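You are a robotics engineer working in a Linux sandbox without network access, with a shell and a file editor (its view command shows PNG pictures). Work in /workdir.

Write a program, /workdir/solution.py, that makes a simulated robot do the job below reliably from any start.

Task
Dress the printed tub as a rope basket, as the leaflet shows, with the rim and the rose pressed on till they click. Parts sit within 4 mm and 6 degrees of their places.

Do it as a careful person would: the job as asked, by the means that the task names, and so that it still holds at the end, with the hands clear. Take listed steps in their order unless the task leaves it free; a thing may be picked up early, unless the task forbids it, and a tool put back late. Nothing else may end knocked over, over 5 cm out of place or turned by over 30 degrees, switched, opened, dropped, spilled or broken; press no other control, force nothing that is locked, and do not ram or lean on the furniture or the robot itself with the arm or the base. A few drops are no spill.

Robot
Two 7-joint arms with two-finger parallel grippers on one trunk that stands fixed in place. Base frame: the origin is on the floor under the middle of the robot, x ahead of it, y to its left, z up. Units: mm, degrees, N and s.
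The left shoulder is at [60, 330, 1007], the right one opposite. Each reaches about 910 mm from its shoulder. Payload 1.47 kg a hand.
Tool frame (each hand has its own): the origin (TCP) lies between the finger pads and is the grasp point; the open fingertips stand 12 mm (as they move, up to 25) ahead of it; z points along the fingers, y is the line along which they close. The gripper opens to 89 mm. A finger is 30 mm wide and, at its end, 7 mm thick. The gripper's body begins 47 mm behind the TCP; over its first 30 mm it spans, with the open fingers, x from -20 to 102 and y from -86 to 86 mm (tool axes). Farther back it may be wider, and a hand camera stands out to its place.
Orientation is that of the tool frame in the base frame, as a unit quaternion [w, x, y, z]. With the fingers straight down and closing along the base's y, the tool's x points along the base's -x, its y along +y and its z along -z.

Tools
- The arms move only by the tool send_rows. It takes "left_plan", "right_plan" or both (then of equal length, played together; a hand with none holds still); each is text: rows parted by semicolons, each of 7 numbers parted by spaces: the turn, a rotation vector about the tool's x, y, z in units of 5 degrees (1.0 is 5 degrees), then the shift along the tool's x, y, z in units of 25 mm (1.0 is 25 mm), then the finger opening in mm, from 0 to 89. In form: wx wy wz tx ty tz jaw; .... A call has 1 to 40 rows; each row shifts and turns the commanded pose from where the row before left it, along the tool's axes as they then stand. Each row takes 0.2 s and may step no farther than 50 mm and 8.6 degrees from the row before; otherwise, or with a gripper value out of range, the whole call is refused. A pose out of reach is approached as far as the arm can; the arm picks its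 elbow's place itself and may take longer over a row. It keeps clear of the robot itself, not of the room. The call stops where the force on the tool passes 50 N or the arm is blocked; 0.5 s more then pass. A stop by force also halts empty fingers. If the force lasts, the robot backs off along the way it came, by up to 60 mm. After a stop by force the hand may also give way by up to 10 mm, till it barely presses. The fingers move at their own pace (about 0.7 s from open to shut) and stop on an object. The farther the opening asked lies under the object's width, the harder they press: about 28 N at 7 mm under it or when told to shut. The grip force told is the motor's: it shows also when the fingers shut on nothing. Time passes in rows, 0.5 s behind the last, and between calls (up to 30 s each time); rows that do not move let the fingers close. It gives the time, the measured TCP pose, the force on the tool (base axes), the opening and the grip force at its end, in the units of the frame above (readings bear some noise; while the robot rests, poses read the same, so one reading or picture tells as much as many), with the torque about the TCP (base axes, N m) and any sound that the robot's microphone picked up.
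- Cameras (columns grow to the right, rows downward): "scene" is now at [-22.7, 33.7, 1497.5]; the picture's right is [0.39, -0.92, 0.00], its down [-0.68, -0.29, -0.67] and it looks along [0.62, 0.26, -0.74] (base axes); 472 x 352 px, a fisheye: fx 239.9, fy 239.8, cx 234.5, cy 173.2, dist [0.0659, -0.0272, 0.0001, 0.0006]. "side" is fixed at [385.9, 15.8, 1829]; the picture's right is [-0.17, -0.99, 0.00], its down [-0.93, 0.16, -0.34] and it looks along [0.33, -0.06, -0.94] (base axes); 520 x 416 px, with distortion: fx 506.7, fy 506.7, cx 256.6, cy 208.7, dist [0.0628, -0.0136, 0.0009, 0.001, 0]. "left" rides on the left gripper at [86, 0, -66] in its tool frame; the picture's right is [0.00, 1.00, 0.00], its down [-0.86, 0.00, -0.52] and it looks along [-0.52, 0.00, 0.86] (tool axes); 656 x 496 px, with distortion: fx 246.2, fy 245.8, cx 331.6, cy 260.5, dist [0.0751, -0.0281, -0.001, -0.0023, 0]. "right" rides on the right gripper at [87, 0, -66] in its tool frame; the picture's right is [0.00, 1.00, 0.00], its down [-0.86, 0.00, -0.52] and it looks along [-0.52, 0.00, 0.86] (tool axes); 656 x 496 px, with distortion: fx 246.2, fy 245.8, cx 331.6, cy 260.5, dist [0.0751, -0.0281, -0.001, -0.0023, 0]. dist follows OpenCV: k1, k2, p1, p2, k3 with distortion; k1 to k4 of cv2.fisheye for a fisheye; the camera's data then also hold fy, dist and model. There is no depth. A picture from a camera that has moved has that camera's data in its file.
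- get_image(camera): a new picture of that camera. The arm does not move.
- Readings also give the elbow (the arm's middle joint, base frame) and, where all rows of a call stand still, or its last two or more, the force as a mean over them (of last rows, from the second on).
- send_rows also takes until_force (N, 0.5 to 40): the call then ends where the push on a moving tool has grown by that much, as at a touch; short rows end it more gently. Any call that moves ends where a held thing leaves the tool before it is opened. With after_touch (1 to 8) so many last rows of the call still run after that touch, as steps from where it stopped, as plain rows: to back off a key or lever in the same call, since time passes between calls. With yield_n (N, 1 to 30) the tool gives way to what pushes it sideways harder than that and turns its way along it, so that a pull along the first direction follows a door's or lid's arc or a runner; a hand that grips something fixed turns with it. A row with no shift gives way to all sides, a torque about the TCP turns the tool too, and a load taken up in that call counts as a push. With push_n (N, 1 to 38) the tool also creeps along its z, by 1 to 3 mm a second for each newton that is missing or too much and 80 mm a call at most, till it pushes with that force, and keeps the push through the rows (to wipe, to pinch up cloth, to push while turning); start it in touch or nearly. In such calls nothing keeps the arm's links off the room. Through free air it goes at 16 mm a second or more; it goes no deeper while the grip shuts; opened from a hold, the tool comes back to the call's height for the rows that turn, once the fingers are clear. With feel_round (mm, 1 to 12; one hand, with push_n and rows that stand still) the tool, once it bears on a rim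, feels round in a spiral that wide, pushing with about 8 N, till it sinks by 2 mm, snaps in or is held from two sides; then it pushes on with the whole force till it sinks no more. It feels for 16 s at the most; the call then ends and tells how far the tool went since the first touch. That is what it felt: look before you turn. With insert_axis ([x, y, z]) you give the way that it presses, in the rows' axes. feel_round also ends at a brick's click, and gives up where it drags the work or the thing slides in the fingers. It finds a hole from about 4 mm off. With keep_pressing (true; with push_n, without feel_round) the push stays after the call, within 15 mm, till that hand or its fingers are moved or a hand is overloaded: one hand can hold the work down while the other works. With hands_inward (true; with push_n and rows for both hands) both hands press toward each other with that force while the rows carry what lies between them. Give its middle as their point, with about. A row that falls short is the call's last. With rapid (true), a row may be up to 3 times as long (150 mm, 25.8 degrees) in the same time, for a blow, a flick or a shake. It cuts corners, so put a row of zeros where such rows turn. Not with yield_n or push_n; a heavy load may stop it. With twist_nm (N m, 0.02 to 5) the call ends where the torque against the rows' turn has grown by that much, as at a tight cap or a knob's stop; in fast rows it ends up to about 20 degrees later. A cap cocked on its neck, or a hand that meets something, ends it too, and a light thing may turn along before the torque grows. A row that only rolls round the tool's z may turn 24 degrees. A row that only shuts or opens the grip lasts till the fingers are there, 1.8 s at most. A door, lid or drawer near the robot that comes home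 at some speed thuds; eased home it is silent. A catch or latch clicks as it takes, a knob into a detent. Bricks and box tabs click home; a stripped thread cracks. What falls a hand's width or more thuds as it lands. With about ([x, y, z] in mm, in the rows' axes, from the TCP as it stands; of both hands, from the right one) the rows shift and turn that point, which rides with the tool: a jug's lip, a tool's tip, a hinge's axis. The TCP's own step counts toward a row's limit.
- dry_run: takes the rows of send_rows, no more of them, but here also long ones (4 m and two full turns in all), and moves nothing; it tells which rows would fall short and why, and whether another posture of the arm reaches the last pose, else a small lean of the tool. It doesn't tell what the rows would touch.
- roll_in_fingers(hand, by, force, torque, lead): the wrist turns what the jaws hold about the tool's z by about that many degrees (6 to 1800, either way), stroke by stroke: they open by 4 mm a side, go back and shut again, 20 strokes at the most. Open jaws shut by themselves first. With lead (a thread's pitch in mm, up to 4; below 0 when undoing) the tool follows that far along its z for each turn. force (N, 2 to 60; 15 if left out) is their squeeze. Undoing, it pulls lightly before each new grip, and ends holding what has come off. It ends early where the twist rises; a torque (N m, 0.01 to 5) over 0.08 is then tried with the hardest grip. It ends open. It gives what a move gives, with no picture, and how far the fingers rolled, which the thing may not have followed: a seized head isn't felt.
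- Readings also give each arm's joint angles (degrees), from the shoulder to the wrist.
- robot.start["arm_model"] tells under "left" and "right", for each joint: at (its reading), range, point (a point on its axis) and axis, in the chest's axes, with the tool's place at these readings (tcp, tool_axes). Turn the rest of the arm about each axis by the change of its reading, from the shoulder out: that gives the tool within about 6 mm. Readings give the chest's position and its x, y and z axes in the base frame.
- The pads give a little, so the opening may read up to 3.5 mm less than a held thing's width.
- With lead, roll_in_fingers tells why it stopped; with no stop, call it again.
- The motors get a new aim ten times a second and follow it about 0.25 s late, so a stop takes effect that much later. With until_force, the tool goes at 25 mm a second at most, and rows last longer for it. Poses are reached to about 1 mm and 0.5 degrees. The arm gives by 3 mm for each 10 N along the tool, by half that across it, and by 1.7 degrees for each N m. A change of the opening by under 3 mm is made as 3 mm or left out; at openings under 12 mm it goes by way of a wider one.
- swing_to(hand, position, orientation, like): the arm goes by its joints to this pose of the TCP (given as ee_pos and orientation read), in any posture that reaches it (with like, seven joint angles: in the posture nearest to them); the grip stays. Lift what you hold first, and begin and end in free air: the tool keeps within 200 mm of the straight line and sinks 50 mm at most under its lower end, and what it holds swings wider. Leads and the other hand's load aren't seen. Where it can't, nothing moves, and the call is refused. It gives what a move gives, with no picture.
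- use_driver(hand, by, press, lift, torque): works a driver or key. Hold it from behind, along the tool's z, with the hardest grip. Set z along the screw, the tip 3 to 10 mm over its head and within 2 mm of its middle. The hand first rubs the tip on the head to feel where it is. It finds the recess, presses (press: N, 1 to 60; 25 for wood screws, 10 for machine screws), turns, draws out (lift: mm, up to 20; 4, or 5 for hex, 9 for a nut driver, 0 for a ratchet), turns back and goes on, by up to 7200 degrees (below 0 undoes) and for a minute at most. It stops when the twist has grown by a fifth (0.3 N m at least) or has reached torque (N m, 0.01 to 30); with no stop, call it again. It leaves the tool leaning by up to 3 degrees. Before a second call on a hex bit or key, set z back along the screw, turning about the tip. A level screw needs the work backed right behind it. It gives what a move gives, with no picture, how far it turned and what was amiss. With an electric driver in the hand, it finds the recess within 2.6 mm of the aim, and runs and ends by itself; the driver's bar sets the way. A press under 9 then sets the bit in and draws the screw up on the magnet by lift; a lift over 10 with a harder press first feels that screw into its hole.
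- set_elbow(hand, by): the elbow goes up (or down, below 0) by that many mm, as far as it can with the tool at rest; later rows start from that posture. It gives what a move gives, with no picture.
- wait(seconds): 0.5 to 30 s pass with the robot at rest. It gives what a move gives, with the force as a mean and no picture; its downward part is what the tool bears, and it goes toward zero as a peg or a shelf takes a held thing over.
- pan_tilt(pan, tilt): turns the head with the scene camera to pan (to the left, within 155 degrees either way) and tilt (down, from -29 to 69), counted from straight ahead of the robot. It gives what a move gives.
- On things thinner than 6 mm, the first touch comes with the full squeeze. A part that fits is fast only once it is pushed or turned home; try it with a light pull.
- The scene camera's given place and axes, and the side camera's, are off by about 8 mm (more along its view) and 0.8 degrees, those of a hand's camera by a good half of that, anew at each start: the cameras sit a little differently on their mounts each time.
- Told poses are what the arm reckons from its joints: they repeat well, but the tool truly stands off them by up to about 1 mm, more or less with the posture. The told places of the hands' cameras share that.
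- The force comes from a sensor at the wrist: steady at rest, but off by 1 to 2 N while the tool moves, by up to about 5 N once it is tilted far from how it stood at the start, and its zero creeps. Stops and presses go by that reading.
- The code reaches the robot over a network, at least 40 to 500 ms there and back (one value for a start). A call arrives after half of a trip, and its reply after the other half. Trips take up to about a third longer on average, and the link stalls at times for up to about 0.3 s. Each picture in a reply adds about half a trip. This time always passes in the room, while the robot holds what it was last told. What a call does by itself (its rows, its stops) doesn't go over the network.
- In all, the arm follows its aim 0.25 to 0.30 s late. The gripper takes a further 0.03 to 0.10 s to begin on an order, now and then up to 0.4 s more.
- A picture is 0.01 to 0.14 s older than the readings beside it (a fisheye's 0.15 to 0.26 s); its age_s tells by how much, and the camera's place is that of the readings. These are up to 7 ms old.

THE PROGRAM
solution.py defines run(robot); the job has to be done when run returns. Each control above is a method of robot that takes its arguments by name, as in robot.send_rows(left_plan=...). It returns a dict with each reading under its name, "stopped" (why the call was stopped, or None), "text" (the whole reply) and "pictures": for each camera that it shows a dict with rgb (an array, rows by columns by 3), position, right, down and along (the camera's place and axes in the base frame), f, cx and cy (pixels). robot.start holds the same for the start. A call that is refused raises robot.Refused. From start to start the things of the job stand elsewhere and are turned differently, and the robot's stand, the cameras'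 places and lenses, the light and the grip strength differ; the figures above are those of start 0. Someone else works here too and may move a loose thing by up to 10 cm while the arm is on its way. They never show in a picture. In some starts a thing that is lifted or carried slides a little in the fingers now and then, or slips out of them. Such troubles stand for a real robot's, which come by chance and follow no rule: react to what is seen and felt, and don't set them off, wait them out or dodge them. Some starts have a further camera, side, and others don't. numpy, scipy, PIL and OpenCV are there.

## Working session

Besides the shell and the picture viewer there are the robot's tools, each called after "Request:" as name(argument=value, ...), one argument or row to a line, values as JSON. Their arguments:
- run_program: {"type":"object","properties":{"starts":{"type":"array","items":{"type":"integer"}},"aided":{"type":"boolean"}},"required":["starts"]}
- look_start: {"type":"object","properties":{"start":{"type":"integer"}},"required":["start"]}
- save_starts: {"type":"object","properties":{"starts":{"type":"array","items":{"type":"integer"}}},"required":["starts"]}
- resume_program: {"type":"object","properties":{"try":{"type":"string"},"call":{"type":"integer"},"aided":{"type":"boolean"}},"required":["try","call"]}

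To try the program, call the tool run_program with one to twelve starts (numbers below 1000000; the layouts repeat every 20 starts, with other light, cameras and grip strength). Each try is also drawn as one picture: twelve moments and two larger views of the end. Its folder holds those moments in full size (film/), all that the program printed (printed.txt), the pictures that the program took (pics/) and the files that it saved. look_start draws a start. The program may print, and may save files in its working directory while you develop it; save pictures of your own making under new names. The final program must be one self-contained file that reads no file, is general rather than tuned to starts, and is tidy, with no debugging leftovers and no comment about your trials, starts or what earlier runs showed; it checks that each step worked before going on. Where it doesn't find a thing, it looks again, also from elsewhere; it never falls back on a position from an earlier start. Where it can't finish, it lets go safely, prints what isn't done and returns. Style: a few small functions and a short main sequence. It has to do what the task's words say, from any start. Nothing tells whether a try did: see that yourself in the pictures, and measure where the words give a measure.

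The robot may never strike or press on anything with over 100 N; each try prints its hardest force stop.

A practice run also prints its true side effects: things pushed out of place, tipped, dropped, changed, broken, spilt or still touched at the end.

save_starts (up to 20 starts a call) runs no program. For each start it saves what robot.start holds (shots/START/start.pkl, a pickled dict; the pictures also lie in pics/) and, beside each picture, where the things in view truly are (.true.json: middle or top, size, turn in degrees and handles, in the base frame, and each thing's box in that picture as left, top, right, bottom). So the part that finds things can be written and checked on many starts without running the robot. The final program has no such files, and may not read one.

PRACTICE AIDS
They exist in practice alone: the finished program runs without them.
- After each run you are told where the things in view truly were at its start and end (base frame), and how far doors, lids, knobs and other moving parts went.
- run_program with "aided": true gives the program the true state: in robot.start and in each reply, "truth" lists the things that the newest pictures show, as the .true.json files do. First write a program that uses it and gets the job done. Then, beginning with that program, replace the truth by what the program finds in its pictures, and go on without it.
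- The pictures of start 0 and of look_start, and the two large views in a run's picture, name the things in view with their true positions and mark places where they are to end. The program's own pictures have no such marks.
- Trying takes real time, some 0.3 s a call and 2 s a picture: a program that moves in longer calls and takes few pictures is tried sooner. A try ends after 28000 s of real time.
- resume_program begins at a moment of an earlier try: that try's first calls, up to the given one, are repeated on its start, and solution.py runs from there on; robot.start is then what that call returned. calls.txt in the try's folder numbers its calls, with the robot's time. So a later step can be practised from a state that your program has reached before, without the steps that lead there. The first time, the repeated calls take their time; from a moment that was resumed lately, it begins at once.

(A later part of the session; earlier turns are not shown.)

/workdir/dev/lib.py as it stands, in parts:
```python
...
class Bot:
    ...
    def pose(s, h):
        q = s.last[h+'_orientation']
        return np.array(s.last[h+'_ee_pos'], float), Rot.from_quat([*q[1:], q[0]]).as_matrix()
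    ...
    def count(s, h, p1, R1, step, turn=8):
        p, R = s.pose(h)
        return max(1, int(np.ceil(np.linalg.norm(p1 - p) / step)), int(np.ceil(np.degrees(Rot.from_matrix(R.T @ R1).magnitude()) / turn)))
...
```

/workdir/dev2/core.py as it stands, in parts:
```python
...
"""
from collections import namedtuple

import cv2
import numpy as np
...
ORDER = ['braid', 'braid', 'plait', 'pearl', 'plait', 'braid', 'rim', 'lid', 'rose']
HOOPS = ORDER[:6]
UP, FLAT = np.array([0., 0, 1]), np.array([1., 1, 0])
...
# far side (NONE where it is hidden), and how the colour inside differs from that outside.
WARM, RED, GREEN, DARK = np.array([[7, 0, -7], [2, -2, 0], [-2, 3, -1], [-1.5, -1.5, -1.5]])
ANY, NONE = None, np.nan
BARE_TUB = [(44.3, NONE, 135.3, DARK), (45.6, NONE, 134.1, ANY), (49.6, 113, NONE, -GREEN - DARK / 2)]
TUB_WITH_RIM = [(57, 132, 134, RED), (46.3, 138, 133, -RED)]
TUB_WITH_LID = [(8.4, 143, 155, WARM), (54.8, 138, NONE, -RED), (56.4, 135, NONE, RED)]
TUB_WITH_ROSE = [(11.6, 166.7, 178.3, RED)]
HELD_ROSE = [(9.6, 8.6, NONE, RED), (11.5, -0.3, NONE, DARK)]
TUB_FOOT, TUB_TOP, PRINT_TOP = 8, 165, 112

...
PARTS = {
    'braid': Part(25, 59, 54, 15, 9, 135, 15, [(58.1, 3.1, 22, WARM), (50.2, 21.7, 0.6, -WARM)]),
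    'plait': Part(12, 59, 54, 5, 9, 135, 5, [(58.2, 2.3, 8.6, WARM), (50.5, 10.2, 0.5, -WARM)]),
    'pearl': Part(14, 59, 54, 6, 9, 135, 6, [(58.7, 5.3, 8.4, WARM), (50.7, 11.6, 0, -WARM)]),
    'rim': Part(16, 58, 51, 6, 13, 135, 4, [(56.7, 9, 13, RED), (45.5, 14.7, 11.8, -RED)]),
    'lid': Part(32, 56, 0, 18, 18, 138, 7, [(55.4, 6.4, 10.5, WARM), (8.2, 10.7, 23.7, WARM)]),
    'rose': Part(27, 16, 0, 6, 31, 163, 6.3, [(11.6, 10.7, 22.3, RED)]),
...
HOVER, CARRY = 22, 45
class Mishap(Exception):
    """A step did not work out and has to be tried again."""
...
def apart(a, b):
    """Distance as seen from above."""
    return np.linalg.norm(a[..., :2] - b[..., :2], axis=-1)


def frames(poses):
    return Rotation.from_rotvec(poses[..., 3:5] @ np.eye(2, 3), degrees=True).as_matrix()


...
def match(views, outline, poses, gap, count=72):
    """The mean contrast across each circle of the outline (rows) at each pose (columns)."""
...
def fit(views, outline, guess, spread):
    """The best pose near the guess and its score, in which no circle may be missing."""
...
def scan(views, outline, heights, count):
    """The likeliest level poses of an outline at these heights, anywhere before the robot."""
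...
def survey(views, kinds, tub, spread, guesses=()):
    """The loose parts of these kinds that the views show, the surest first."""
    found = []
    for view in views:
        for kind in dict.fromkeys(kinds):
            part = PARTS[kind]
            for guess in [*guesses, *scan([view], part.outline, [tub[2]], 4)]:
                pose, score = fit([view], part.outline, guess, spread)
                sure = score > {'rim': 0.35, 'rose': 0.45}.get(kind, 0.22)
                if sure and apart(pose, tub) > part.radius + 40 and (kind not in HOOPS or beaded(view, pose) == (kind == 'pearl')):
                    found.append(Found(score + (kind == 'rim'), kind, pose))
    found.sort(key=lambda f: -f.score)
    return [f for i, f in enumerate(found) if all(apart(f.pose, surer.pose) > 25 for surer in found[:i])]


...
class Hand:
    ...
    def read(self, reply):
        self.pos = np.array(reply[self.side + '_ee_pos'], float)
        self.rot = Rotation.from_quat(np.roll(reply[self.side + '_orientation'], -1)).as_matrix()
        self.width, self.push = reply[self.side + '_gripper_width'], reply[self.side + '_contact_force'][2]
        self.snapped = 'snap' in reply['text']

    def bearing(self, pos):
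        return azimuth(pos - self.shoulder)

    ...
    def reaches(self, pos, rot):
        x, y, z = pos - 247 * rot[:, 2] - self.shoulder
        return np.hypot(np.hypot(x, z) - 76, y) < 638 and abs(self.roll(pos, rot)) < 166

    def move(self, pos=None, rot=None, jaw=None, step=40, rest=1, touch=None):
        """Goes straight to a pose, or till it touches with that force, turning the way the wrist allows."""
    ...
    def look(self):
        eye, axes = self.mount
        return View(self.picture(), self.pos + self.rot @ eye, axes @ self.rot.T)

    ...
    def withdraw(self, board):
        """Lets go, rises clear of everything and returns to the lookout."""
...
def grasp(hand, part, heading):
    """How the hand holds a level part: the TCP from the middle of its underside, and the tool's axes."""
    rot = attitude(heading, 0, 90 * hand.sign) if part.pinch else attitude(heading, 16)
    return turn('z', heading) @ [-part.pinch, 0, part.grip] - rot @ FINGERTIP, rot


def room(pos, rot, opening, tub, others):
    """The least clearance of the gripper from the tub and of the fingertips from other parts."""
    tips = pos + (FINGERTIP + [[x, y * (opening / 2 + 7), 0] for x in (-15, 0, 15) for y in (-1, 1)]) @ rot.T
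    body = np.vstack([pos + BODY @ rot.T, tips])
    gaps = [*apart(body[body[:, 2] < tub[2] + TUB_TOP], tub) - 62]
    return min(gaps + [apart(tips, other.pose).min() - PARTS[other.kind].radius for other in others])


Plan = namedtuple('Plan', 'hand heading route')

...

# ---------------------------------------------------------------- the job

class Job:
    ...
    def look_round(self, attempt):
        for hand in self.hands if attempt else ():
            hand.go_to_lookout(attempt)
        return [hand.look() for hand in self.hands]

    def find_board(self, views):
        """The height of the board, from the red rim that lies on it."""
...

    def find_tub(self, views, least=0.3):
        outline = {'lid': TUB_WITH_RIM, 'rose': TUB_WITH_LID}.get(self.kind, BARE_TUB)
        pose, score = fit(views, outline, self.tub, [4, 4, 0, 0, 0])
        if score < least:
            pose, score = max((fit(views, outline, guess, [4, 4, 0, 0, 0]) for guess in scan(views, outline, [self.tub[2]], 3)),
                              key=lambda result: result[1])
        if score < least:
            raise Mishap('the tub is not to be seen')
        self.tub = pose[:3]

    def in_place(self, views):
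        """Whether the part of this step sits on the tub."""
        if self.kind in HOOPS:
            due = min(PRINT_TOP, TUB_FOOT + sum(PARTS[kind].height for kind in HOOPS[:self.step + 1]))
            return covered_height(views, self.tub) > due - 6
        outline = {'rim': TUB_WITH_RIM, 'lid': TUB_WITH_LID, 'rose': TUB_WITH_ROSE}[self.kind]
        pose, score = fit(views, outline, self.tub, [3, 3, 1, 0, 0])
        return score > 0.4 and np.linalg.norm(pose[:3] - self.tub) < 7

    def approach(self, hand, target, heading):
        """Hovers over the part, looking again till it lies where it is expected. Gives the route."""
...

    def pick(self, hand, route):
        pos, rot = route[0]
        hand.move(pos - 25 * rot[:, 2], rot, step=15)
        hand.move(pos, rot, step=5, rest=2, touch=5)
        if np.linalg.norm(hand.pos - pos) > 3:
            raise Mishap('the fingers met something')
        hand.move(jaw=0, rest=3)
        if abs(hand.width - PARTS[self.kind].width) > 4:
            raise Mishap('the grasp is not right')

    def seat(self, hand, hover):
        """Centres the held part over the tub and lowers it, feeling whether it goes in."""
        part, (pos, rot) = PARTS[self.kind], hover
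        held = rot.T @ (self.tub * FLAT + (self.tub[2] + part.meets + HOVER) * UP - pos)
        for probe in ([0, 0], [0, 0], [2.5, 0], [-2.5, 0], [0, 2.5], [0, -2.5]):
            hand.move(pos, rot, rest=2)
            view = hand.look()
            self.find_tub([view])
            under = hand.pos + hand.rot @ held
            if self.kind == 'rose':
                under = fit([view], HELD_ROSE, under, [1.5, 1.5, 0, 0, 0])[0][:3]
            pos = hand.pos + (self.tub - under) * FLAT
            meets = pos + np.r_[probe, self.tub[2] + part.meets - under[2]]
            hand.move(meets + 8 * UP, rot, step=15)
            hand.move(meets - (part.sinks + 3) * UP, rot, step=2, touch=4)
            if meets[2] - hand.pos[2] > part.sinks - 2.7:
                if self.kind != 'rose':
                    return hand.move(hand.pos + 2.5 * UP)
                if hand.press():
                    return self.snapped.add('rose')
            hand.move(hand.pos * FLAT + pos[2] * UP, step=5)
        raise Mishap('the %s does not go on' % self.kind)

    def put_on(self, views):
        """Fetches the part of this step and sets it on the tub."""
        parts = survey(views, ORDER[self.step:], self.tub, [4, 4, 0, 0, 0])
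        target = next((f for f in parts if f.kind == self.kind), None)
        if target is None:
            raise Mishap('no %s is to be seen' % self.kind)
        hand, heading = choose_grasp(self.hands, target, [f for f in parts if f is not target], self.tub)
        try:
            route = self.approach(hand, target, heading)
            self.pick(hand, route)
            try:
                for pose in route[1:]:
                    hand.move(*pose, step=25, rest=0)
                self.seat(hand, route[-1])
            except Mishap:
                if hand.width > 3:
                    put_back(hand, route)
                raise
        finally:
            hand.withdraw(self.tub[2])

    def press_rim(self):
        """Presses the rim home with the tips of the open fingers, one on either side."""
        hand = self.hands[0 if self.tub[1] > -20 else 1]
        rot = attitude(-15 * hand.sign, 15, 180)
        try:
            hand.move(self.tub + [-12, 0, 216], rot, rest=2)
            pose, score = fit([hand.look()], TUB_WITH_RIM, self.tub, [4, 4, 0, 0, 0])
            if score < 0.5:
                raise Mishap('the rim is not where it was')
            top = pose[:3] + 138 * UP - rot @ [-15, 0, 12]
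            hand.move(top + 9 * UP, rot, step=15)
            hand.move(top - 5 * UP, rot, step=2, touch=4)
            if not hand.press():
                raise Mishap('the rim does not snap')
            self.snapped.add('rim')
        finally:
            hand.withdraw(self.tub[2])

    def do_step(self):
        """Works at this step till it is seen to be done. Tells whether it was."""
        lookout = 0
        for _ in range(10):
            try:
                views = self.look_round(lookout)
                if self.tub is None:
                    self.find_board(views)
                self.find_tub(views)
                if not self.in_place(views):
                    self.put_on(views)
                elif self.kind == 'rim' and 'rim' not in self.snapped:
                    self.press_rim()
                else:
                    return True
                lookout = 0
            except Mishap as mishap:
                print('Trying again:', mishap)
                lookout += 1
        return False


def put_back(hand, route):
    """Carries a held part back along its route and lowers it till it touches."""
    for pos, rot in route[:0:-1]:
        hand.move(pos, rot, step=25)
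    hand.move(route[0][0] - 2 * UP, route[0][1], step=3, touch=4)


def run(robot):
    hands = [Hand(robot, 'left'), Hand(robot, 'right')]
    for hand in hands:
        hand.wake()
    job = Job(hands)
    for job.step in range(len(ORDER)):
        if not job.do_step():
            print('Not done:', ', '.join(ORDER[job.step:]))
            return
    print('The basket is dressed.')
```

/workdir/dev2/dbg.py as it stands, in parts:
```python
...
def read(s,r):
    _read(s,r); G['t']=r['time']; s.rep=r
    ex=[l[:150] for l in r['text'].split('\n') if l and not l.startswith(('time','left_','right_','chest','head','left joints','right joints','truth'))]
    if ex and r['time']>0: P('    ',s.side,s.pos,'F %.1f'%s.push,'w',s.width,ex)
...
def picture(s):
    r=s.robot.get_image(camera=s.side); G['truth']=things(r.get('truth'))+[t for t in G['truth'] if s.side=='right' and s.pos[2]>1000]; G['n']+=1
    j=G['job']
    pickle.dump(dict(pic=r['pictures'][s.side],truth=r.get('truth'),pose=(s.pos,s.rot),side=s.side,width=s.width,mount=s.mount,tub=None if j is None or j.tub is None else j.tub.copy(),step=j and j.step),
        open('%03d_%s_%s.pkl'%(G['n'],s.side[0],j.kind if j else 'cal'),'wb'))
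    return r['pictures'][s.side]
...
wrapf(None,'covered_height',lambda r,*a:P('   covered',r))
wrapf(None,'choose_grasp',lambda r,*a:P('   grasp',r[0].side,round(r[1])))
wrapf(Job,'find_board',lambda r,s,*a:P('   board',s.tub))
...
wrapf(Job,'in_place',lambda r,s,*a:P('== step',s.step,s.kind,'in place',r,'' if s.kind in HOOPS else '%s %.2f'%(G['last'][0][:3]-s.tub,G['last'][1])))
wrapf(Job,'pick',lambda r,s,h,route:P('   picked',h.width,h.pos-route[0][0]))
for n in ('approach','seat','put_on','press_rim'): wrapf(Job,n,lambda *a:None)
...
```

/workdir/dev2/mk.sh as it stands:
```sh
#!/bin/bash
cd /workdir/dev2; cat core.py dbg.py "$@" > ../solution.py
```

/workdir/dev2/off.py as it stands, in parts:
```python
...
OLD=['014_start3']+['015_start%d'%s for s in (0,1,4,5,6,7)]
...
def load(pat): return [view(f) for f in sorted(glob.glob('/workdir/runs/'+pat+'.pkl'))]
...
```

```bash
cd /workdir/dev2; cat >> off.py <<'E'
from scipy.optimize import minimize
N=np.nan
def tubof(v): 
    t=[t for t in v.things if t[0]=='tub']; return t[0][1] if t else None
def topof(v):
    tub=tubof(v)
    if tub is None: return None
    on=[t for t in v.things if apart(t[1],tub)<6 and t[0]!='tub' and t[2]<3 and t[1][2]-tub[2]<{'rim':126,'lid':135,'rose':159}.get(t[0],110)]
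    return max(on,key=lambda t:t[1][2])[0] if on else 'none'
def refit(pairs,edges,gap=1.0):
    out=[]
    for e in edges:
        x0=np.array(e[:3],float); ok=np.isfinite(x0)
        def f(x):
            y=x0.copy(); y[ok]=x
            return -np.mean([match([v],[(*y,e[3])],np.r_[p,0,0][None],gap)[0,0] for v,p in pairs])+2e-4*((x-x0[ok])**2).sum()
        r=minimize(f,x0[ok],method='Nelder-Mead',options=dict(xatol=.05,fatol=1e-4,initial_simplex=x0[ok]+np.vstack([np.zeros(ok.sum()),1.5*np.eye(ok.sum())])))
        y=x0.copy(); y[ok]=r.x; out.append((*y.round(1),e[3])); print('    ',y.round(1),'%.2f -> %.2f'%(-f(x0[ok]),-r.fun))
    return out
def trial(tag,pairs,edges,spread,noise,lim=5):
    E=[];S=[]
    for v,p in pairs:
        q,s=fit([v],edges,np.r_[p,0,0]+np.random.uniform(-1,1,5)*noise,spread); E.append(q-np.r_[p,0,0]); S.append(s)
        if np.abs(E[-1][:3]).max()>lim: print('      ',v.name,E[-1],round(s,2))
    E=np.array(E); print('  ',tag,'n',len(E),'mean',E.mean(0)[:3],'sd',E.std(0)[:3],'max',abs(E).max(0),'score %.2f min %.2f max %.2f'%(np.mean(S),min(S),max(S)))
    return E
E
cat > t2.py <<'E'
from off import *
ALL=[v for r in OLD for v in load(r+'/*_[lr]_*')]
ALL=[v for v in ALL if tubof(v) is not None]
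far=[v for v in ALL if abs(v.p[2]-1010)<5]
def sel(V,top,*ends): return [(v,tubof(v)) for v in V if topof(v) in top and (not ends or v.name.endswith(ends))]
S,Z=[3,3,0,0,0],[4,4,0,0,0]
bare=('none','braid','plait','pearl')
A=sel(far,bare)[::2]; B=[p for p in sel(ALL,bare,'braid_over','plait_over','pearl_over') if apart(p[0].p+[55,0,0],p[1])<20]; B2=sel(ALL,bare,'rim_over')
for e in ([(44.3,N,135.3,DARK),(45.6,N,134.1,ANY)],[(44.3,135,135.3,DARK),(45.6,N,134.1,ANY)]):
    e=refit(A+B+B2,e)
    for t,P in (('far',A),('over',B),('rimover',B2)): trial(t,P,e,S,Z,7)
print('rim'); A=sel(far,['rim']); B=sel(ALL,['rim'],'lid_over'); B2=sel(ALL,['rim'],'rim_top','rim_pressed')
for P in (A,B,B2): refit(P,[(57,124,134,RED),(46.3,138,133,-RED)])
e=refit(A+B+B2,[(57,126,134,RED),(46.3,138,133,-RED)])
for t,P in (('far',A),('over',B),('top',B2),('neg',sel(far,['lid','rose']))): trial(t,P,e,S,Z,20)
print('lid'); A=sel(far,['lid']); B=sel(ALL,['lid'],'rose_over')
e=refit(A+B,TUB_WITH_LID)
for t,P in (('far',A),('over',B),('rose on',sel(far,['rose'])),('neg',sel(far,['rim']))): trial(t,P,e,S,Z,20)
E
python3 t2.py
```

```text
     [ 45.2   nan 133.7] 0.31 -> 0.33
     [ 45.2   nan 134.7] 0.51 -> 0.51
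   far n 40 mean [ 0.2 -0.2  0. ] sd [1.6 2.6 0. ] max [3.7 5.6 0.  0.  0. ] score 0.57 min 0.44 max 0.70
   over n 34 mean [-0.5 -0.3  0. ] sd [1.  0.9 0. ] max [4.1 1.8 0.  0.  0. ] score 0.58 min 0.53 max 0.65
   rimover n 6 mean [-0.6 -1.1  0. ] sd [1.6 1.4 0. ] max [3.6 3.3 0.  0.  0. ] score 0.48 min 0.43 max 0.53
     [ 44.9 134.  134. ] 0.26 -> 0.29
     [ 45.2   nan 134.7] 0.51 -> 0.51
   far n 40 mean [ 0.2 -0.2  0. ] sd [1.5 2.2 0. ] max [3.3 5.3 0.  0.  0. ] score 0.56 min 0.45 max 0.71
   over n 34 mean [-0.6 -0.2  0. ] sd [1.  0.9 0. ] max [4.2 2.1 0.  0.  0. ] score 0.52 min 0.47 max 0.61
   rimover n 6 mean [-0.6 -0.6  0. ] sd [1.4 1.2 0. ] max [3.3 2.1 0.  0.  0. ] score 0.49 min 0.41 max 0.54
rim
     [ 55.8 121.6 135.9] 0.41 -> 0.42
     [ 45.9 136.6 133. ] 0.37 -> 0.39
     [ 56.4 133.2 134.4] 0.22 -> 0.28
     [ 46.6 139.6 131.8] 0.25 -> 0.26
     [ 57.8 126.5 133. ] 0.57 -> 0.61
     [ 46.7 138.4 133. ] 0.61 -> 0.62
     [ 57.6 126.6 133.6] 0.45 -> 0.46
     [ 46.6 138.  132.9] 0.47 -> 0.47
   far n 6 mean [-0.3  2.   0. ] sd [1.7 2.9 0. ] max [3.1 6.5 0.  0.  0. ] score 0.56 min 0.51 max 0.61
   over n 5 mean [1. 0. 0.] sd [0.6 0.3 0. ] max [1.8 0.4 0.  0.  0. ] score 0.28 min 0.27 max 0.29
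   top n 12 mean [ 0.1 -0.1  0. ] sd [0.9 0.5 0. ] max [1.9 1.2 0.  0.  0. ] score 0.72 min 0.68 max 0.75
   neg n 8 mean [ 2.4 -6.7  0. ] sd [2.  2.4 0. ] max [4.7 9.7 0.  0.  0. ] score 0.15 min 0.05 max 0.19
lid
     [  8.3 142.1 154.3] 0.54 -> 0.56
     [ 54.8 136.6   nan] 0.52 -> 0.57
     [ 56.5 131.    nan] 0.17 -> 0.45
   far n 4 mean [-0.8  0.4  0. ] sd [0.8 0.9 0. ] max [1.7 1.4 0.  0.  0. ] score 0.56 min 0.51 max 0.60
   over n 5 mean [-0.  -0.2  0. ] sd [0.6 0.5 0. ] max [1.1 1.1 0.  0.  0. ] score 0.68 min 0.64 max 0.71
   rose on n 4 mean [-1.3  0.4  0. ] sd [0.7 1.  0. ] max [2.5 2.1 0.  0.  0. ] score 0.36 min 0.24 max 0.41
   neg n 6 mean [-0.9 -0.9  0. ] sd [1.7 1.9 0. ] max [2.4 3.1 0.  0.  0. ] score -0.16 min -0.56 max 0.12
```

```bash
cd /workdir/dev2; python3 - <<'E'
s=open('core.py').read()
s=s.replace("""BARE_TUB = [(44.3, NONE, 135.3, DARK), (45.6, NONE, 134.1, ANY), (49.6, 113, NONE, -GREEN - DARK / 2)]
TUB_WITH_RIM = [(57, 132, 134, RED), (46.3, 138, 133, -RED)]
TUB_WITH_LID = [(8.4, 143, 155, WARM), (54.8, 138, NONE, -RED), (56.4, 135, NONE, RED)]
""","""BARE_TUB = [(44.5, 134.7, 134.8, DARK), (45.4, NONE, 134.4, ANY)]
TUB_WITH_RIM = [(57.6, 126.6, 133.6, RED), (46.6, 138, 133, -RED)]
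TUB_UNDER_LID = [(56.5, 132, NONE, RED), (46.5, 139, NONE, -RED)]
TUB_WITH_LID = [(8.3, 142.1, 154.3, WARM), (54.8, 136.6, NONE, -RED), (56.5, 131, NONE, RED)]
""")
s=s.replace("WARM, RED, GREEN, DARK = np.array([[7, 0, -7], [2, -2, 0], [-2, 3, -1], [-1.5, -1.5, -1.5]])","WARM, RED, DARK = np.array([[7, 0, -7], [2, -2, 0], [-1.5, -1.5, -1.5]])")
s=s.replace("""    def find_tub(self, views, least=0.3):
        outline = {'lid': TUB_WITH_RIM, 'rose': TUB_WITH_LID}.get(self.kind, BARE_TUB)
""","""    def find_tub(self, views, outline=None, least=0.33):
        if outline is None:
            outline = {'lid': TUB_UNDER_LID, 'rose': TUB_WITH_LID}.get(self.kind, BARE_TUB)
""")
s=s.replace("""        if self.kind in HOOPS:
            due =""","""        if self.kind in HOOPS:
            self.find_tub(views)
            due =""")
s=s.replace("""        pose, score = fit(views, outline, self.tub, [3, 3, 1, 0, 0])
        return score > 0.4 and np.linalg.norm(pose[:3] - self.tub) < 7
""","""        return fit(views, outline, self.tub, [4, 4, 0, 0, 0])[1] > 0.33 and (self.kind != 'rose' or 'rose' in self.snapped)
""")
s=s.replace("""        parts = survey(views, ORDER[self.step:], self.tub, [4, 4, 0, 0, 0])
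""","""        self.find_tub(views)
        parts = survey(views, ORDER[self.step:], self.tub, [4, 4, 0, 0, 0])
""")
s=s.replace("""            pose, score = fit([hand.look()], TUB_WITH_RIM, self.tub, [4, 4, 0, 0, 0])
            if score < 0.5:
                raise Mishap('the rim is not where it was')
            top = pose[:3] + 138 * UP - rot @ [-15, 0, 12]
""","""            self.find_tub([hand.look()], TUB_WITH_RIM, 0.5)
            top = self.tub + 138 * UP - rot @ [-15, 0, 12]
""")
s=s.replace("""                self.find_tub(views)
                if not self.in_place""","""                if not self.in_place""")
open('core.py','w').write(s)
E
./mk.sh
```

```text
(no output)
```

Request:
run_program(
  starts=[1],
  aided=true,
)

```text
start 1: the program ran to its end; ended at 401 s after 237 calls; force stops 0; side effects: none; picture: runs/022_start1/film.png
truly, at the start (base frame, mm): printed tub middle [712.0, 0.0, 816.0], turned -90.0 degrees; braid hoop middle [602.0, 190.0, 761.0], turned -90.0 degrees; braid hoop middle [752.0, -190.0, 761.0], turned -90.0 degrees; plait hoop middle [602.0, 340.0, 755.0], turned -90.0 degrees; pearl hoop middle [752.0, -340.0, 756.0], turned -90.0 degrees; plait hoop middle [602.0, -340.0, 755.0], turned -90.0 degrees; braid hoop middle [752.0, 190.0, 761.0], turned -90.0 degrees; coiled tub lid middle [602.0, -190.0, 765.0], turned -90.0 degrees; satin rim middle [752.0, 340.0, 757.0], turned -90.0 degrees; rose knob middle [587.0, -20.0, 762.0], turned -90.0 degrees
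truly, at the end (base frame, mm): printed tub middle [714.0, 1.0, 816.0], turned -90.0 degrees; braid hoop middle [714.0, 0.0, 794.0], turned -89.0 degrees; braid hoop middle [713.0, 0.0, 857.0], turned -88.0 degrees; plait hoop middle [713.0, 1.0, 813.0], turned -90.0 degrees; pearl hoop middle [715.0, 0.0, 826.0], turned -87.0 degrees; plait hoop middle [715.0, 0.0, 839.0], turned -86.0 degrees; braid hoop middle [715.0, 1.0, 769.0], turned -107.0 degrees; coiled tub lid middle [714.0, 0.0, 896.0], turned -90.0 degrees; satin rim middle [714.0, 1.0, 879.0], turned -90.0 degrees; rose knob middle [714.0, 0.0, 919.0], turned -90.0 degrees; grey work board middle [677.0, 0.0, 744.0], turned -90.0 degrees; leaflet middle [973.0, -237.0, 873.0], turned -89.0 degrees; napkin middle [876.0, 562.0, 758.0], its own corners [[880.0, 675.0, 741.0], [917.0, 583.0, 741.0], [835.0, 468.0, 741.0], [790.0, 622.0, 741.0]], 33% lying open
Trying again: the tub is not to be seen
The basket is dressed.
```

```bash
cd /workdir; cut -c1-260 runs/022_start1/log.txt
```

```text
13    board [  0.    0.  750.4]
13    tub #6 [712.1   4.1 750.4] 0.25 err [0.1 4.1 1.4] tilt 0
13    covered 10
13 == step 0 braid in place False 
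13    tub #6 [712.1   4.1 750.4] 0.43 err [0.1 4.1 1.4] tilt 0
13    survey #6 rim [754. 340.] 1.68 | rose [587. -21.] 0.61 | plait [605. 340.] 0.41 | pearl [ 750. -339.] 0.41 | plait [ 601. -339.] 0.39 | lid [ 605. -182.] 0.35 | braid [754.2 190.1 750.4   0.    0. ] 0.33 | braid [ 750.5 -190.1  750.4    0.     0. ] 0.31 
13    grasp left -12
29    survey #7 braid [750.5 189.9 747.7   1.2  -0.4] 0.47 err [-1.5 -0.1 -1.3] tilt 0 | lid [453.  30.] 0.34 | braid [602.2 191.3 748.4   0.5  -1.2] 0.31 err [ 0.2  1.3 -0.6] tilt 0 | braid [751.6 338.4 735.8 -10.6   4. ] 0.31 err [ -0.4 148.4 -13.2] tilt 0
38    picked 8.8 [ 0.2 -0.8  0. ]
45    tub #8 [710.3   1.9 747.7] 0.53 err [-1.7  1.9 -1.3] tilt 0
50      left [663.   25.9 908.2] F 0.8 w 8.8 ["stopped in row 15 (left hand): the force on the tool changed by as much as was asked; the commanded pose now lies on the row's line, as far along as t"]
57    tub #10 [712.3   1.8 747.7] 0.55 err [ 0.3  1.8 -1.3] tilt 0
57    covered 33
57 == step 0 braid in place True 
57    tub #12 [712.2   1.7 747.7] 0.55 err [ 0.2  1.7 -1.3] tilt 0
57    covered 33
57 == step 1 braid in place False 
57    tub #12 [712.2   1.7 747.7] 0.55 err [ 0.2  1.7 -1.3] tilt 0
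57    survey #12 rim [754. 340.] 1.68 | rose [586. -18.] 0.62 | plait [604. 340.] 0.41 | plait [ 600. -340.] 0.39 | lid [ 604. -185.] 0.35 | braid [604.4 190.3 747.7   0.    0. ] 0.30 | braid [ 751.3 -189.1  747.7    0.     0. ] 0.30 | pearl [ 754. -336.] 0.28
57    grasp left -27
69    survey #13 rose [702. -62.] 0.55 | braid [600.8 190.8 748.5   1.2  -0.3] 0.40 err [-1.2  0.8 -0.5] tilt 0
77    picked 8.4 [-0.6  0.7 -0.5]
85    tub #14 [710.7   2.4 748.1] 0.50 err [-1.3  2.4 -0.9] tilt 0
90      left [662.   26.6 908.3] F 0.6 w 8.4 ["stopped in row 15 (left hand): the force on the tool changed by as much as was asked; the commanded pose now lies on the row's line, as far along as t"]
97    tub #16 [711.3   1.6 748.1] 0.56 err [-0.7  0.6 -0.9] tilt 0
97    covered 57
97 == step 1 braid in place True 
97    tub #18 [711.3   1.7 748.1] 0.55 err [-0.7  0.7 -0.9] tilt 0
97    covered 57
97 == step 2 plait in place False 
97    tub #18 [711.3   1.8 748.1] 0.55 err [-0.7  0.8 -0.9] tilt 0
97    survey #18 rim [754. 340.] 1.68 | rose [586. -19.] 0.62 | plait [604.1 339.4 748.1   0.    0. ] 0.43 | plait [ 600.1 -339.5  748.1    0.     0. ] 0.38 | lid [ 604. -188.] 0.36 | braid [ 751. -189.] 0.30 | pearl [ 754. -337.] 0.28 | lid [729. 279.] 0.25
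97    grasp left -27
109    survey #19 plait [600.8 340.2 748.2   0.5   0.4] 0.46 err [-1.2  0.2 -0.8] tilt 0 | braid [756. 338.] 0.25
118    picked 8.8 [ 0.  -0.  -0.5]
126    tub #20 [710.4   2.8 748.2] 0.48 err [-1.6  1.8 -0.8] tilt 0
130      left [662.9  26.5 908.3] F 0.7 w 8.8 ["stopped in row 10 (left hand): the force on the tool changed by as much as was asked; the commanded pose now lies on the row's line, as far along as t"]
137    tub #22 [711.5   1.1 748.2] 0.55 err [-0.5  0.1 -0.8] tilt 0
137    covered 70
137 == step 2 plait in place True 
137    tub #24 [711.5   1.  748.2] 0.56 err [-0.5  0.  -0.8] tilt 0
137    covered 70
137 == step 3 pearl in place False 
137    tub #24 [711.5   1.1 748.2] 0.56 err [-0.5  0.1 -0.8] tilt 0
137    survey #24 rim [755. 340.] 1.68 | rose [586. -19.] 0.63 | pearl [ 750.5 -339.   748.2    0.     0. ] 0.40 | plait [ 600. -339.] 0.39 | lid [ 604. -186.] 0.34 | braid [ 751. -189.] 0.30 | lid [755. 275.] 0.26
137    grasp right 27
150    survey #25 pearl [ 751.6 -340.6  748.4   -0.8   -0.4] 0.50 err [-0.4 -0.6 -0.6] tilt 0 | lid [ 602. -187.] 0.41 | plait [ 601. -340.] 0.29 | lid [ 736. -264.] 0.28 | lid [ 733. -232.] 0.27 | braid [ 756. -180.] 0.23
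158    picked 8.8 [-0.6  0.1 -0.4]
167    tub #26 [712.4   1.7 748.3] 0.53 err [ 0.4  0.7 -0.7] tilt 0
171      right [664.4 -22.7 908.9] F 0.7 w 8.8 ["stopped in row 10 (right hand): the force on the tool changed by as much as was asked; the commanded pose now lies on the row's line, as far along as "]
178    tub #28 [711.1   0.7 748.3] 0.43 err [-0.9 -0.3 -0.7] tilt 0
178    covered 84
178 == step 3 pearl in place True 
178    tub #30 [711.    0.7 748.3] 0.43 err [-1.  -0.3 -0.7] tilt 0
178    covered 83
178 == step 4 plait in place False 
178    tub #30 [711.    0.7 748.3] 0.43 err [-1.  -0.3 -0.7] tilt 0
178    survey #30 rim [754. 341.] 1.68 | rose [586. -19.] 0.64 | plait [ 600.  -339.6  748.3    0.     0. ] 0.39 | lid [ 600. -191.] 0.34 | braid [ 750. -189.] 0.31 | lid [758. 275.] 0.23
178    grasp right 27
189    survey #31 lid [ 603. -184.] 0.45 | plait [ 601.1 -340.8  749.2    0.5   -0.8] 0.43 err [-0.9 -0.8  0.2] tilt 0
197    picked 8.8 [ 0.1  0.2 -0.3]
206    tub #32 [711.7   1.4 748.4] 0.50 err [-0.3  0.4 -0.6] tilt 0
209      right [664.2 -22.4 909. ] F 0.4 w 8.8 ["stopped in row 9 (right hand): the force on the tool changed by as much as was asked; the commanded pose now lies on the row's line, as far along as t"]
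216    tub #34 [712.4   0.4 748.4] 0.44 err [ 0.4 -0.6 -0.6] tilt 0
216    covered 95
216 == step 4 plait in place True 
216    tub #36 [712.4   0.6 748.4] 0.45 err [ 0.4 -0.4 -0.6] tilt 0
216    covered 95
216 == step 5 braid in place False 
216    tub #36 [712.4   0.5 748.4] 0.45 err [ 0.4 -0.5 -0.6] tilt 0
216    survey #36 rim [754. 341.] 1.68 | rose [587. -19.] 0.63 | lid [ 601. -191.] 0.34 | braid [ 752.  -190.1  748.4    0.     0. ] 0.30 | lid [737. 274.] 0.25
216    grasp right 27
225    survey #37 rose [573.   6.] 0.62 | lid [ 606. -192.] 0.50 | braid [ 751.2 -190.8  749.2   -0.1   -1.1] 0.45 err [-0.8 -0.8  0.2] tilt 0 | lid [599. -40.] 0.23
233    picked 8.8 [-0.7 -0.1  0.1]
240    tub #38 [712.5   1.2 748.4] 0.53 err [ 0.5  0.2 -0.6] tilt 0
244      right [664.5 -23.7 908.7] F 0.8 w 8.8 ["stopped in row 14 (right hand): the force on the tool changed by as much as was asked; the commanded pose now lies on the row's line, as far along as "]
252    tub #40 [712.2   1.2 748.4] 0.45 err [ 0.2  0.2 -0.6] tilt 0
252    covered 112
252 == step 5 braid in place True 
252 == step 6 rim in place False [-1.4 22.3  0. ] -0.02
252    tub #42 [712.2   1.4 748.4] 0.45 err [ 0.2  0.4 -0.6] tilt 0
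252    survey #42 rim [754.1 340.8 748.4   0.    0. ] 1.68 | rose [586. -18.] 0.63 | lid [ 601. -191.] 0.35 | lid [741. 276.] 0.27
252    grasp left -27
261    survey #43 rim [751.2 339.5 747.5   0.   -0. ] 1.64 err [-0.8 -0.5 -1.5] tilt 0
267    picked 13.2 [-0.3  0.2  0.5]
276    tub #44 [709.5   2.3 748.4] 0.51 err [-2.5  1.3 -0.6] tilt 0
286 == step 6 rim in place True [1.8 0.4 0. ] 0.45
290    tub #47 [712.3   0.9 748.4] 0.68 err [ 0.3 -0.1 -0.6] tilt 0
294      left [723.3  -2.5 902.9] F 0.6 w 88.8 ["stopped in row 8 (left hand): the force on the tool changed by as much as was asked; the commanded pose now lies on the row's line, as far along as th"]
302      left [724.   -2.8 901.2] F 21.9 w 89.2 ['heard: snap']
304    press True [723.3  -2.4 902.5]
308 == step 6 rim in place True [ 0.1 -0.1  0. ] 0.52
308 == step 7 lid in place False [  0.7 -12.3   0. ] 0.09
308    find_tub MISHAP the tub is not to be seen
308    put_on MISHAP the tub is not to be seen
313 == step 7 lid in place False [0.9 0.6 0. ] 0.00
313    tub #53 [713.3   1.5 748.4] 0.43 err [ 0.3  1.5 -0.6] tilt 0
313    survey #53 rose [592. -17.] 0.54 | lid [ 601.5 -190.5  748.4    0.     0. ] 0.35 | lid [870.4 500.9 748.4   0.    0. ] 0.32
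313    grasp right 0
323    survey #54 lid [ 602.5 -190.7  748.9   -0.4   -0.5] 0.55 err [ 0.5 -0.7 -0.1] tilt 0 | rose [845.  53.] 0.53 | lid [805.9  31.3 739.6   6.1 -16.5] 0.38 err [203.9 221.3  -9.4] tilt 0 | lid [766.9  92.1 734.    5.2   4.1] 0.23 err [164.9 282.1 -15. ] til
330    picked 17.6 [-0.1 -0.2  0. ]
337    tub #55 [714.1  -0.  748.4] 0.59 err [ 1.1 -0.  -0.6] tilt 0
341      right [707.5   0.4 921.3] F 0.7 w 17.6 ["stopped in row 11 (right hand): the force on the tool changed by as much as was asked; the commanded pose now lies on the row's line, as far along as "]
351 == step 7 lid in place True [-0.4  1.2  0. ] 0.53
351 == step 8 rose in place False [  3.2 -12.2   0. ] 0.02
351    tub #59 [713.7   1.2 748.4] 0.52 err [ 0.7  1.2 -0.6] tilt 0
351    survey #59 rose [586.8 -19.2 748.4   0.    0. ] 0.63
351    grasp right 0
360    survey #60 rose [587.8 -21.2 748.6   0.    0. ] 0.65 err [ 0.8 -1.2 -0.4] tilt 0
366    picked 31.3 [0.7 0.2 0.8]
373    tub #61 [714.2   0.1 748.5] 0.73 err [ 1.2  0.1 -0.5] tilt 0
373    held rose [-1.5 -0.   0. ] 0.77 err [-0.2 -0.6  0.1] tilt 1
376      right [709.6   0.7 939.4] F 0.1 w 31.3 ["stopped in row 8 (right hand): the force on the tool changed by as much as was asked; the commanded pose now lies on the row's line, as far along as t"]
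379    tub #62 [714.8  -0.  748.5] 0.73 err [ 1.8 -0.  -0.5] tilt 0
379    held rose [-1.6  0.1 -0. ] 0.77 err [-0.3  0.3  0.3] tilt 1
383      right [709.9  -0.2 936.2] F 1.4 w 31.3 ["stopped in row 10 (right hand): the force on the tool changed by as much as was asked; the commanded pose now lies on the row's line, as far along as "]
390      right [710.6   0.1 934.6] F 18.1 w 31.3 ['heard: snap']
392    press True [709.4   0.2 935.9]
401 == step 8 rose in place True [-0.4  1.8  0. ] 0.62
```

View /workdir/runs/022_start1/film.png

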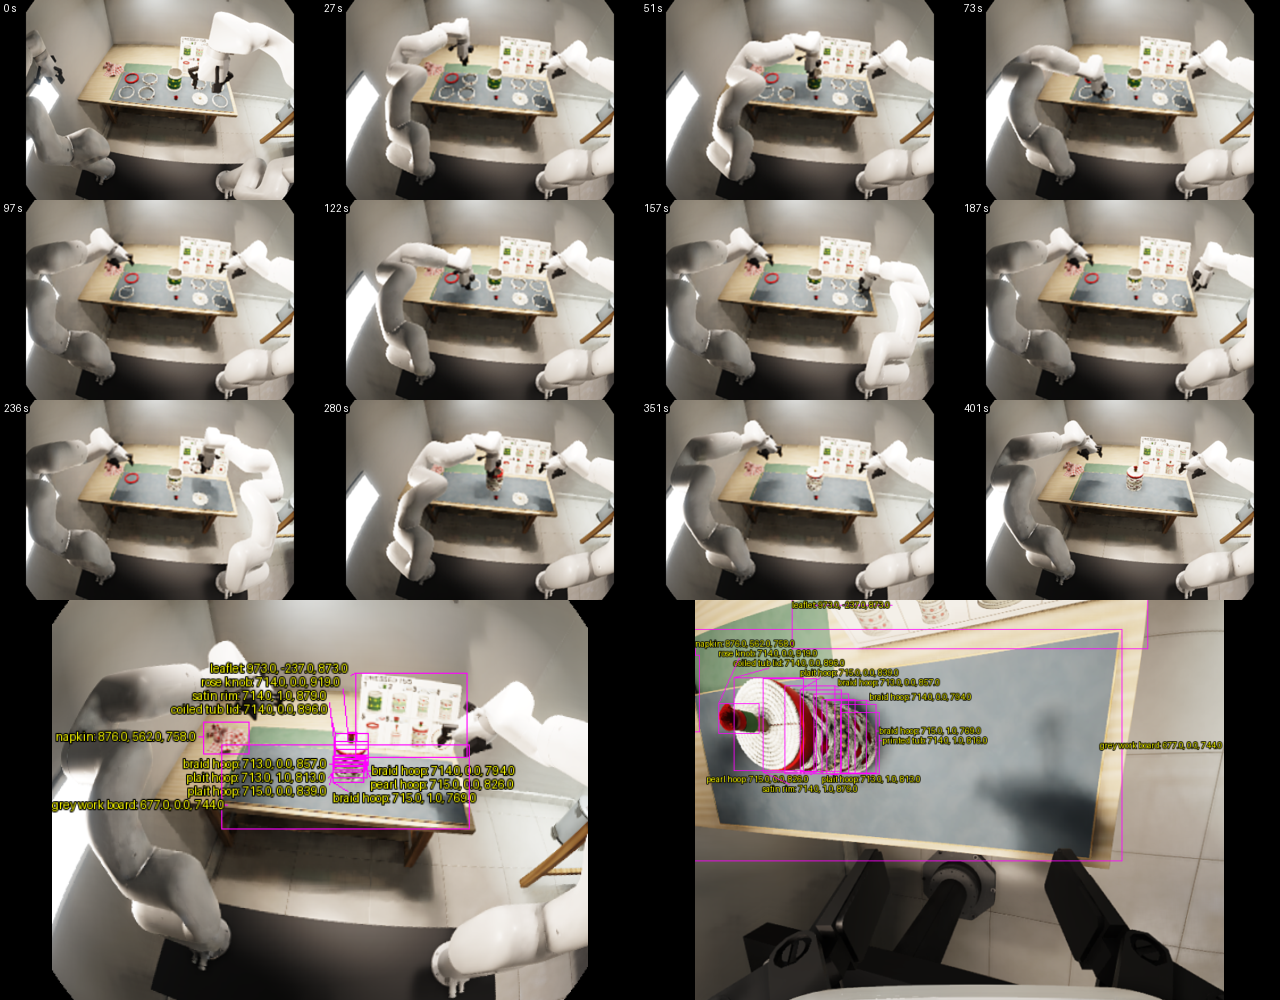

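```bash
cd /workdir/dev2; cat > t3.py <<'E'
from off import *
ALL=[v for r in OLD+['022_start1'] for v in load(r+'/*_[lr]_*')]
far=[v for v in ALL if abs(v.p[2]-1010)<5]; near=[v for v in ALL if v.p[2]<850 and v.width>20 and v.R[2,2]<-.9 and not v.name.endswith('grip')]
for k in ('braid','plait','pearl','lid'):
    o=PARTS[k].outline
    A=[(v,t[1]) for v in far for t in v.things if t[0]==k and t[2]<1 and t[1][2]<751 and t[1][1]*np.sign(v.p[1])>30 and apart(t[1],np.array([712,0]))>100][::2][:24]
    B=[(v,t[1]) for v in near for t in v.things if t[0]==k and t[2]<1 and t[1][2]<751 and apart(t[1],v.p)<(60 if k!='lid' else 15)]
    print(k); e=o+refit(A+B,[(*o[0][:3],-DARK)],1.3)
    for ee in (o,e):
        trial('far',A,ee,[4,4,0,0,0],[4,4,0,0,0]); trial('near',B,ee,[5,5,2.5,3,3],[6,6,2,0,0])
        F=[]
        for v in far[::4]:
            for g in scan([v],ee,[749],4):
                p,s=fit([v],ee,g,[4,4,0,0,0])
                if all(apart(p,t[1])>(100 if t[0]=='tub' else 25) for t in v.things if t[1][2]<760): F.append((round(s,2),*p[:2].round()))
        print('   false',np.array(sorted(F)[::-1][:5]).round(2).tolist())
E
python3 t3.py
```

```text
braid
     [57.9  3.  22.8] 0.29 -> 0.30
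   far n 24 mean [-0.1 -1.   0. ] sd [1.5 1.1 0. ] max [3.4 2.5 0.  0.  0. ] score 0.33 min 0.21 max 0.50
   near n 24 mean [-0.2 -0.2 -0.5] sd [0.7 0.6 0.7] max [1.6 1.7 1.7 1.2 1.4] score 0.46 min 0.40 max 0.53
   false [[0.27, 736.0, 135.0], [0.27, 733.0, 134.0], [0.27, 702.0, -120.0], [0.27, 701.0, -120.0], [0.25, 745.0, 142.0]]
   far n 24 mean [-0.3 -1.   0. ] sd [1.5 1.1 0. ] max [3.5 2.3 0.  0.  0. ] score 0.36 min 0.23 max 0.52
   near n 24 mean [-0.3 -0.2 -0.6] sd [0.6 0.6 0.6] max [1.7 1.7 1.6 1.2 1.2] score 0.43 min 0.40 max 0.49
   false [[0.17, 602.0, 311.0], [0.15, 734.0, 151.0], [0.13, 609.0, -164.0], [0.11, 570.0, -237.0], [0.1, 737.0, -147.0]]
plait
     [57.8  3.3  8.9] 0.37 -> 0.39
   far n 24 mean [-0.2  0.7  0. ] sd [2.  1.7 0. ] max [3.6 3.7 0.  0.  0. ] score 0.27 min 0.00 max 0.57
   near n 14 mean [-0.4 -0.3 -0.1] sd [0.6 0.5 0.5] max [1.6 1.4 1.2 1.2 1.4] score 0.49 min 0.42 max 0.55
   false [[0.24, 762.0, 233.0], [0.23, 779.0, 227.0], [0.23, 748.0, -141.0], [0.23, 746.0, 240.0], [0.23, 738.0, 229.0]]
   far n 24 mean [0.6 0.2 0. ] sd [1.9 1.6 0. ] max [3.5 2.7 0.  0.  0. ] score 0.31 min 0.00 max 0.63
   near n 14 mean [-0.3 -0.2 -0.5] sd [0.6 0.5 0.5] max [1.5 1.6 1.5 1.3 1.5] score 0.53 min 0.49 max 0.59
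   false [[0.16, 738.0, -142.0], [0.15, 694.0, -127.0], [0.14, 753.0, 147.0], [0.14, 730.0, -146.0], [0.14, 729.0, 149.0]]
pearl
     [56.5  2.  10.3] 0.27 -> 0.39
   far n 15 mean [-0.5  1.   0. ] sd [1.1 1.1 0. ] max [3.1 2.5 0.  0.  0. ] score 0.46 min 0.39 max 0.55
   near n 8 mean [ 0.1  0.  -0.4] sd [0.5 0.5 0.4] max [1.4 0.7 1.4 1.1 1.3] score 0.51 min 0.49 max 0.53
   false [[0.24, 761.0, 233.0], [0.24, 736.0, 229.0], [0.23, 779.0, 228.0], [0.23, 756.0, -222.0], [0.22, 748.0, -226.0]]
   far n 15 mean [-0.7  1.1  0. ] sd [1.2 1.1 0. ] max [3.3 2.7 0.  0.  0. ] score 0.50 min 0.43 max 0.57
   near n 8 mean [ 0.4  0.6 -1.4] sd [0.6 0.3 0.5] max [1.8 1.1 2.5 1.8 1.7] score 0.49 min 0.47 max 0.52
   false [[0.14, 681.0, -134.0], [0.12, 738.0, -143.0], [0.12, 724.0, 154.0], [0.11, 729.0, 155.0], [0.11, 724.0, 155.0]]
lid
     [55.3  9.1 11.1] 0.48 -> 0.51
   far n 24 mean [-0.2 -0.1  0. ] sd [1.  1.5 0. ] max [2.4 4.1 0.  0.  0. ] score 0.41 min 0.33 max 0.54
   near n 8 mean [ 0.4 -0.3 -0.3] sd [0.4 0.4 0.4] max [0.9 0.9 1.  0.4 1.2] score 0.58 min 0.53 max 0.62
   false [[0.34, 701.0, 106.0], [0.33, 870.0, 502.0], [0.33, 695.0, 101.0], [0.32, 822.0, 478.0], [0.32, 747.0, 307.0]]
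   far n 24 mean [-0.2  0.4  0. ] sd [0.9 1.4 0. ] max [2.1 3.3 0.  0.  0. ] score 0.46 min 0.30 max 0.59
   near n 8 mean [ 0.4 -0.3 -0.6] sd [0.4 0.4 0.4] max [0.8 0.8 1.2 0.5 0.8] score 0.58 min 0.51 max 0.62
   false [[0.22, 747.0, 98.0], [0.15, 651.0, -575.0], [0.15, 650.0, -477.0], [0.14, 779.0, 379.0], [0.14, 650.0, -472.0]]
```

```bash
cd /workdir/dev2; python3 - <<'E'
s=open('core.py').read()
def rep(a,b):
    global s
    assert a in s,a
    s=s.replace(a,b)
rep("[(58.1, 3.1, 22, WARM), (50.2, 21.7, 0.6, -WARM)]","[(58.1, 3.1, 22, WARM), (57.9, 3, 22.5, -DARK), (50.2, 21.7, 0.6, -WARM)]")
rep("[(58.2, 2.3, 8.6, WARM), (50.5, 10.2, 0.5, -WARM)]","[(58.2, 2.3, 8.6, WARM), (57.8, 3, 8.6, -DARK), (50.5, 10.2, 0.5, -WARM)]")
rep("[(58.7, 5.3, 8.4, WARM), (50.7, 11.6, 0, -WARM)]","[(58.7, 5.3, 8.4, WARM), (57.3, 3.5, 9, -DARK), (50.7, 11.6, 0, -WARM)]")
rep("[(55.4, 6.4, 10.5, WARM), (8.2, 10.7, 23.7, WARM)]","[(55.4, 6.4, 10.5, WARM), (55.3, 8.6, 10.8, -DARK), (8.2, 10.7, 23.7, WARM)]")
rep(".get(kind, 0.22)",".get(kind, 0.2)")
a=s.index("Plan = namedtuple"); 
s=s[:a]+'''def home_heading(hand, part, tub):
    """The heading at which the hand reaches over the tub most easily."""
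    return hand.bearing(tub) + (0 if part.pinch else 27 * hand.sign)


def plan_route(hand, part, pose, heading, tub):
    """The tool's poses from the grasp, low over the board and up beside the tub, to over its top."""
    offset, rot = grasp(hand, part, heading)
    home = home_heading(hand, part, tub)
    top_offset, top_rot = grasp(hand, part, home + np.clip(heading - home, -10, 10))
    axes, lifted = frames(pose), pose[:3] + CARRY * UP
    beside = tub * FLAT + (pose[:3] - tub) * FLAT * min(1, 160 / apart(pose, tub))
    top = (tub[2] + part.meets + HOVER) * UP
    return [(pose[:3] + axes @ offset, axes @ rot), (lifted + axes @ offset, axes @ rot),
            (beside + lifted[2] * UP + offset, rot), (beside + top + offset, rot), (tub * FLAT + top + top_offset, top_rot)]


def choose_grasp(hands, kind, parts, tub):
    """The part, hand and heading that leave room to spare and turn the part least."""
    part, options = PARTS[kind], []
    for target, hand, change in product([f for f in parts if f.kind == kind], hands, range(-180, 180, 10)):
        heading, others = home_heading(hand, part, tub) + change, [f for f in parts if f is not target]
        route = plan_route(hand, part, target.pose, heading, tub)
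        clearance = min(room(*route[0], part.width + 18, tub, others), room(*route[2], part.width, tub, []))
        if all(hand.reaches(*pose) for pose in route) and clearance > -10:
            crossing = max(0, hand.sign * (tub[1] - target.pose[1]))
            options.append((abs(change) + 20 * max(0, 6 - clearance) + crossing - 100 * target.score, target, hand, heading))
    if not options:
        raise Mishap('no %s is in sight and reach' % kind)
    return min(options, key=lambda option: option[0])[1:]


'''+s[s.index("# ---------------------------------------------------------------- the job"):]
rep("from collections import namedtuple\n","from collections import namedtuple\nfrom itertools import product\n")
a=s.index("    def put_on(self"); b=s.index("    def press_rim")
s=s[:a]+'''    def put_on(self, views):
        """Fetches the part of this step and sets it on the tub."""
        self.find_tub(views, TOPS[self.step])
        parts = survey(views, ORDER[self.step:], self.tub, [4, 4, 0, 0, 0])
        target, hand, heading = choose_grasp(self.hands, self.kind, parts, self.tub)
        passed = []
        try:
            route = self.approach(hand, target, heading)
            self.pick(hand, route[0])
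            for pose, following in zip(route, route[1:]):
                passed.append(pose)
                hand.move(*following, step=25, rest=0)
            self.seat(hand, route[-1])
        except Mishap:
            if passed and hand.width > 3:
                put_back(hand, passed)
            raise
        finally:
            hand.withdraw(self.tub[2])

'''+s[b:]
rep("""    def pick(self, hand, route):
        pos, rot = route[0]
""","""    def pick(self, hand, pose):
        pos, rot = pose
""")
rep("""    def find_tub(self, views, outline=None, least=0.33):
        if outline is None:
            outline = {'lid': TUB_UNDER_LID, 'rose': TUB_WITH_LID}.get(self.kind, BARE_TUB)
""","""    def find_tub(self, views, outline, least=0.3):
""")
rep("            self.find_tub([view])\n","            self.find_tub([view], TUB_UNDER_LID if self.kind == 'lid' else TOPS[self.step])\n")
rep("TUB_FOOT, TUB_TOP","TOPS = [BARE_TUB] * 7 + [TUB_WITH_RIM, TUB_WITH_LID, TUB_WITH_ROSE]  # before each step, and at the end\nTUB_FOOT, TUB_TOP")
rep("            self.find_tub(views)\n            due","            self.find_tub(views, BARE_TUB)\n            due")
rep("""        outline = {'rim': TUB_WITH_RIM, 'lid': TUB_WITH_LID, 'rose': TUB_WITH_ROSE}[self.kind]
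        return fit(views, outline, self.tub, [4, 4, 0, 0, 0])[1] > 0.33 and (self.kind != 'rose' or 'rose' in self.snapped)
""","""        return fit(views, TOPS[self.step + 1], self.tub, [4, 4, 0, 0, 0])[1] > 0.33
""")
a=s.index("    def do_step"); b=s.index("def put_back")
s=s[:a]+'''    def work(self, lookout):
        """Looks at how things stand and does the next thing that is due."""
        views = self.look_round(lookout)
        if self.tub is None:
            self.find_board(views)
        while self.step < len(ORDER) and self.in_place(views) and (self.kind not in PRESSED or self.kind in self.snapped):
            self.step += 1
        if self.step == len(ORDER):
            return
        if self.kind == 'rim' and self.in_place(views):
            self.press_rim()
        else:
            self.put_on(views)


'''+s[b:]
rep("HOOPS = ORDER[:6]","HOOPS, PRESSED = ORDER[:6], ('rim', 'rose')")
a=s.index("    job = Job(hands)")
s=s[:a]+'''    job, tries, lookout = Job(hands), [], 0
    while job.step < len(ORDER) and tries.count(job.step) < 9:
        tries.append(job.step)
        try:
            job.work(lookout)
            lookout = 0
        except (Mishap, robot.Refused) as mishap:
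            print('Trying again:', mishap)
            lookout += 1
    print('Not done: ' + ', '.join(ORDER[job.step:]) if job.step < len(ORDER) else 'The basket is dressed.')
'''
open('core.py','w').write(s)
d=open('dbg.py').read()
d=d.replace("P('   grasp',r[0].side,round(r[1]))","P('   grasp',r[0].pose[:2],r[1].side,round(r[2]))").replace("h.pos-route[0][0]","h.pos-route[0]")
d=d.replace("j.kind if j else 'cal'","(ORDER+['end'])[j.step] if j else 'cal'")
d=d.replace("ex=[l[:150] for","ex=[l[:75] for")
open('dbg.py','w').write(d)
E
./mk.sh
```

```text
(no output)
```

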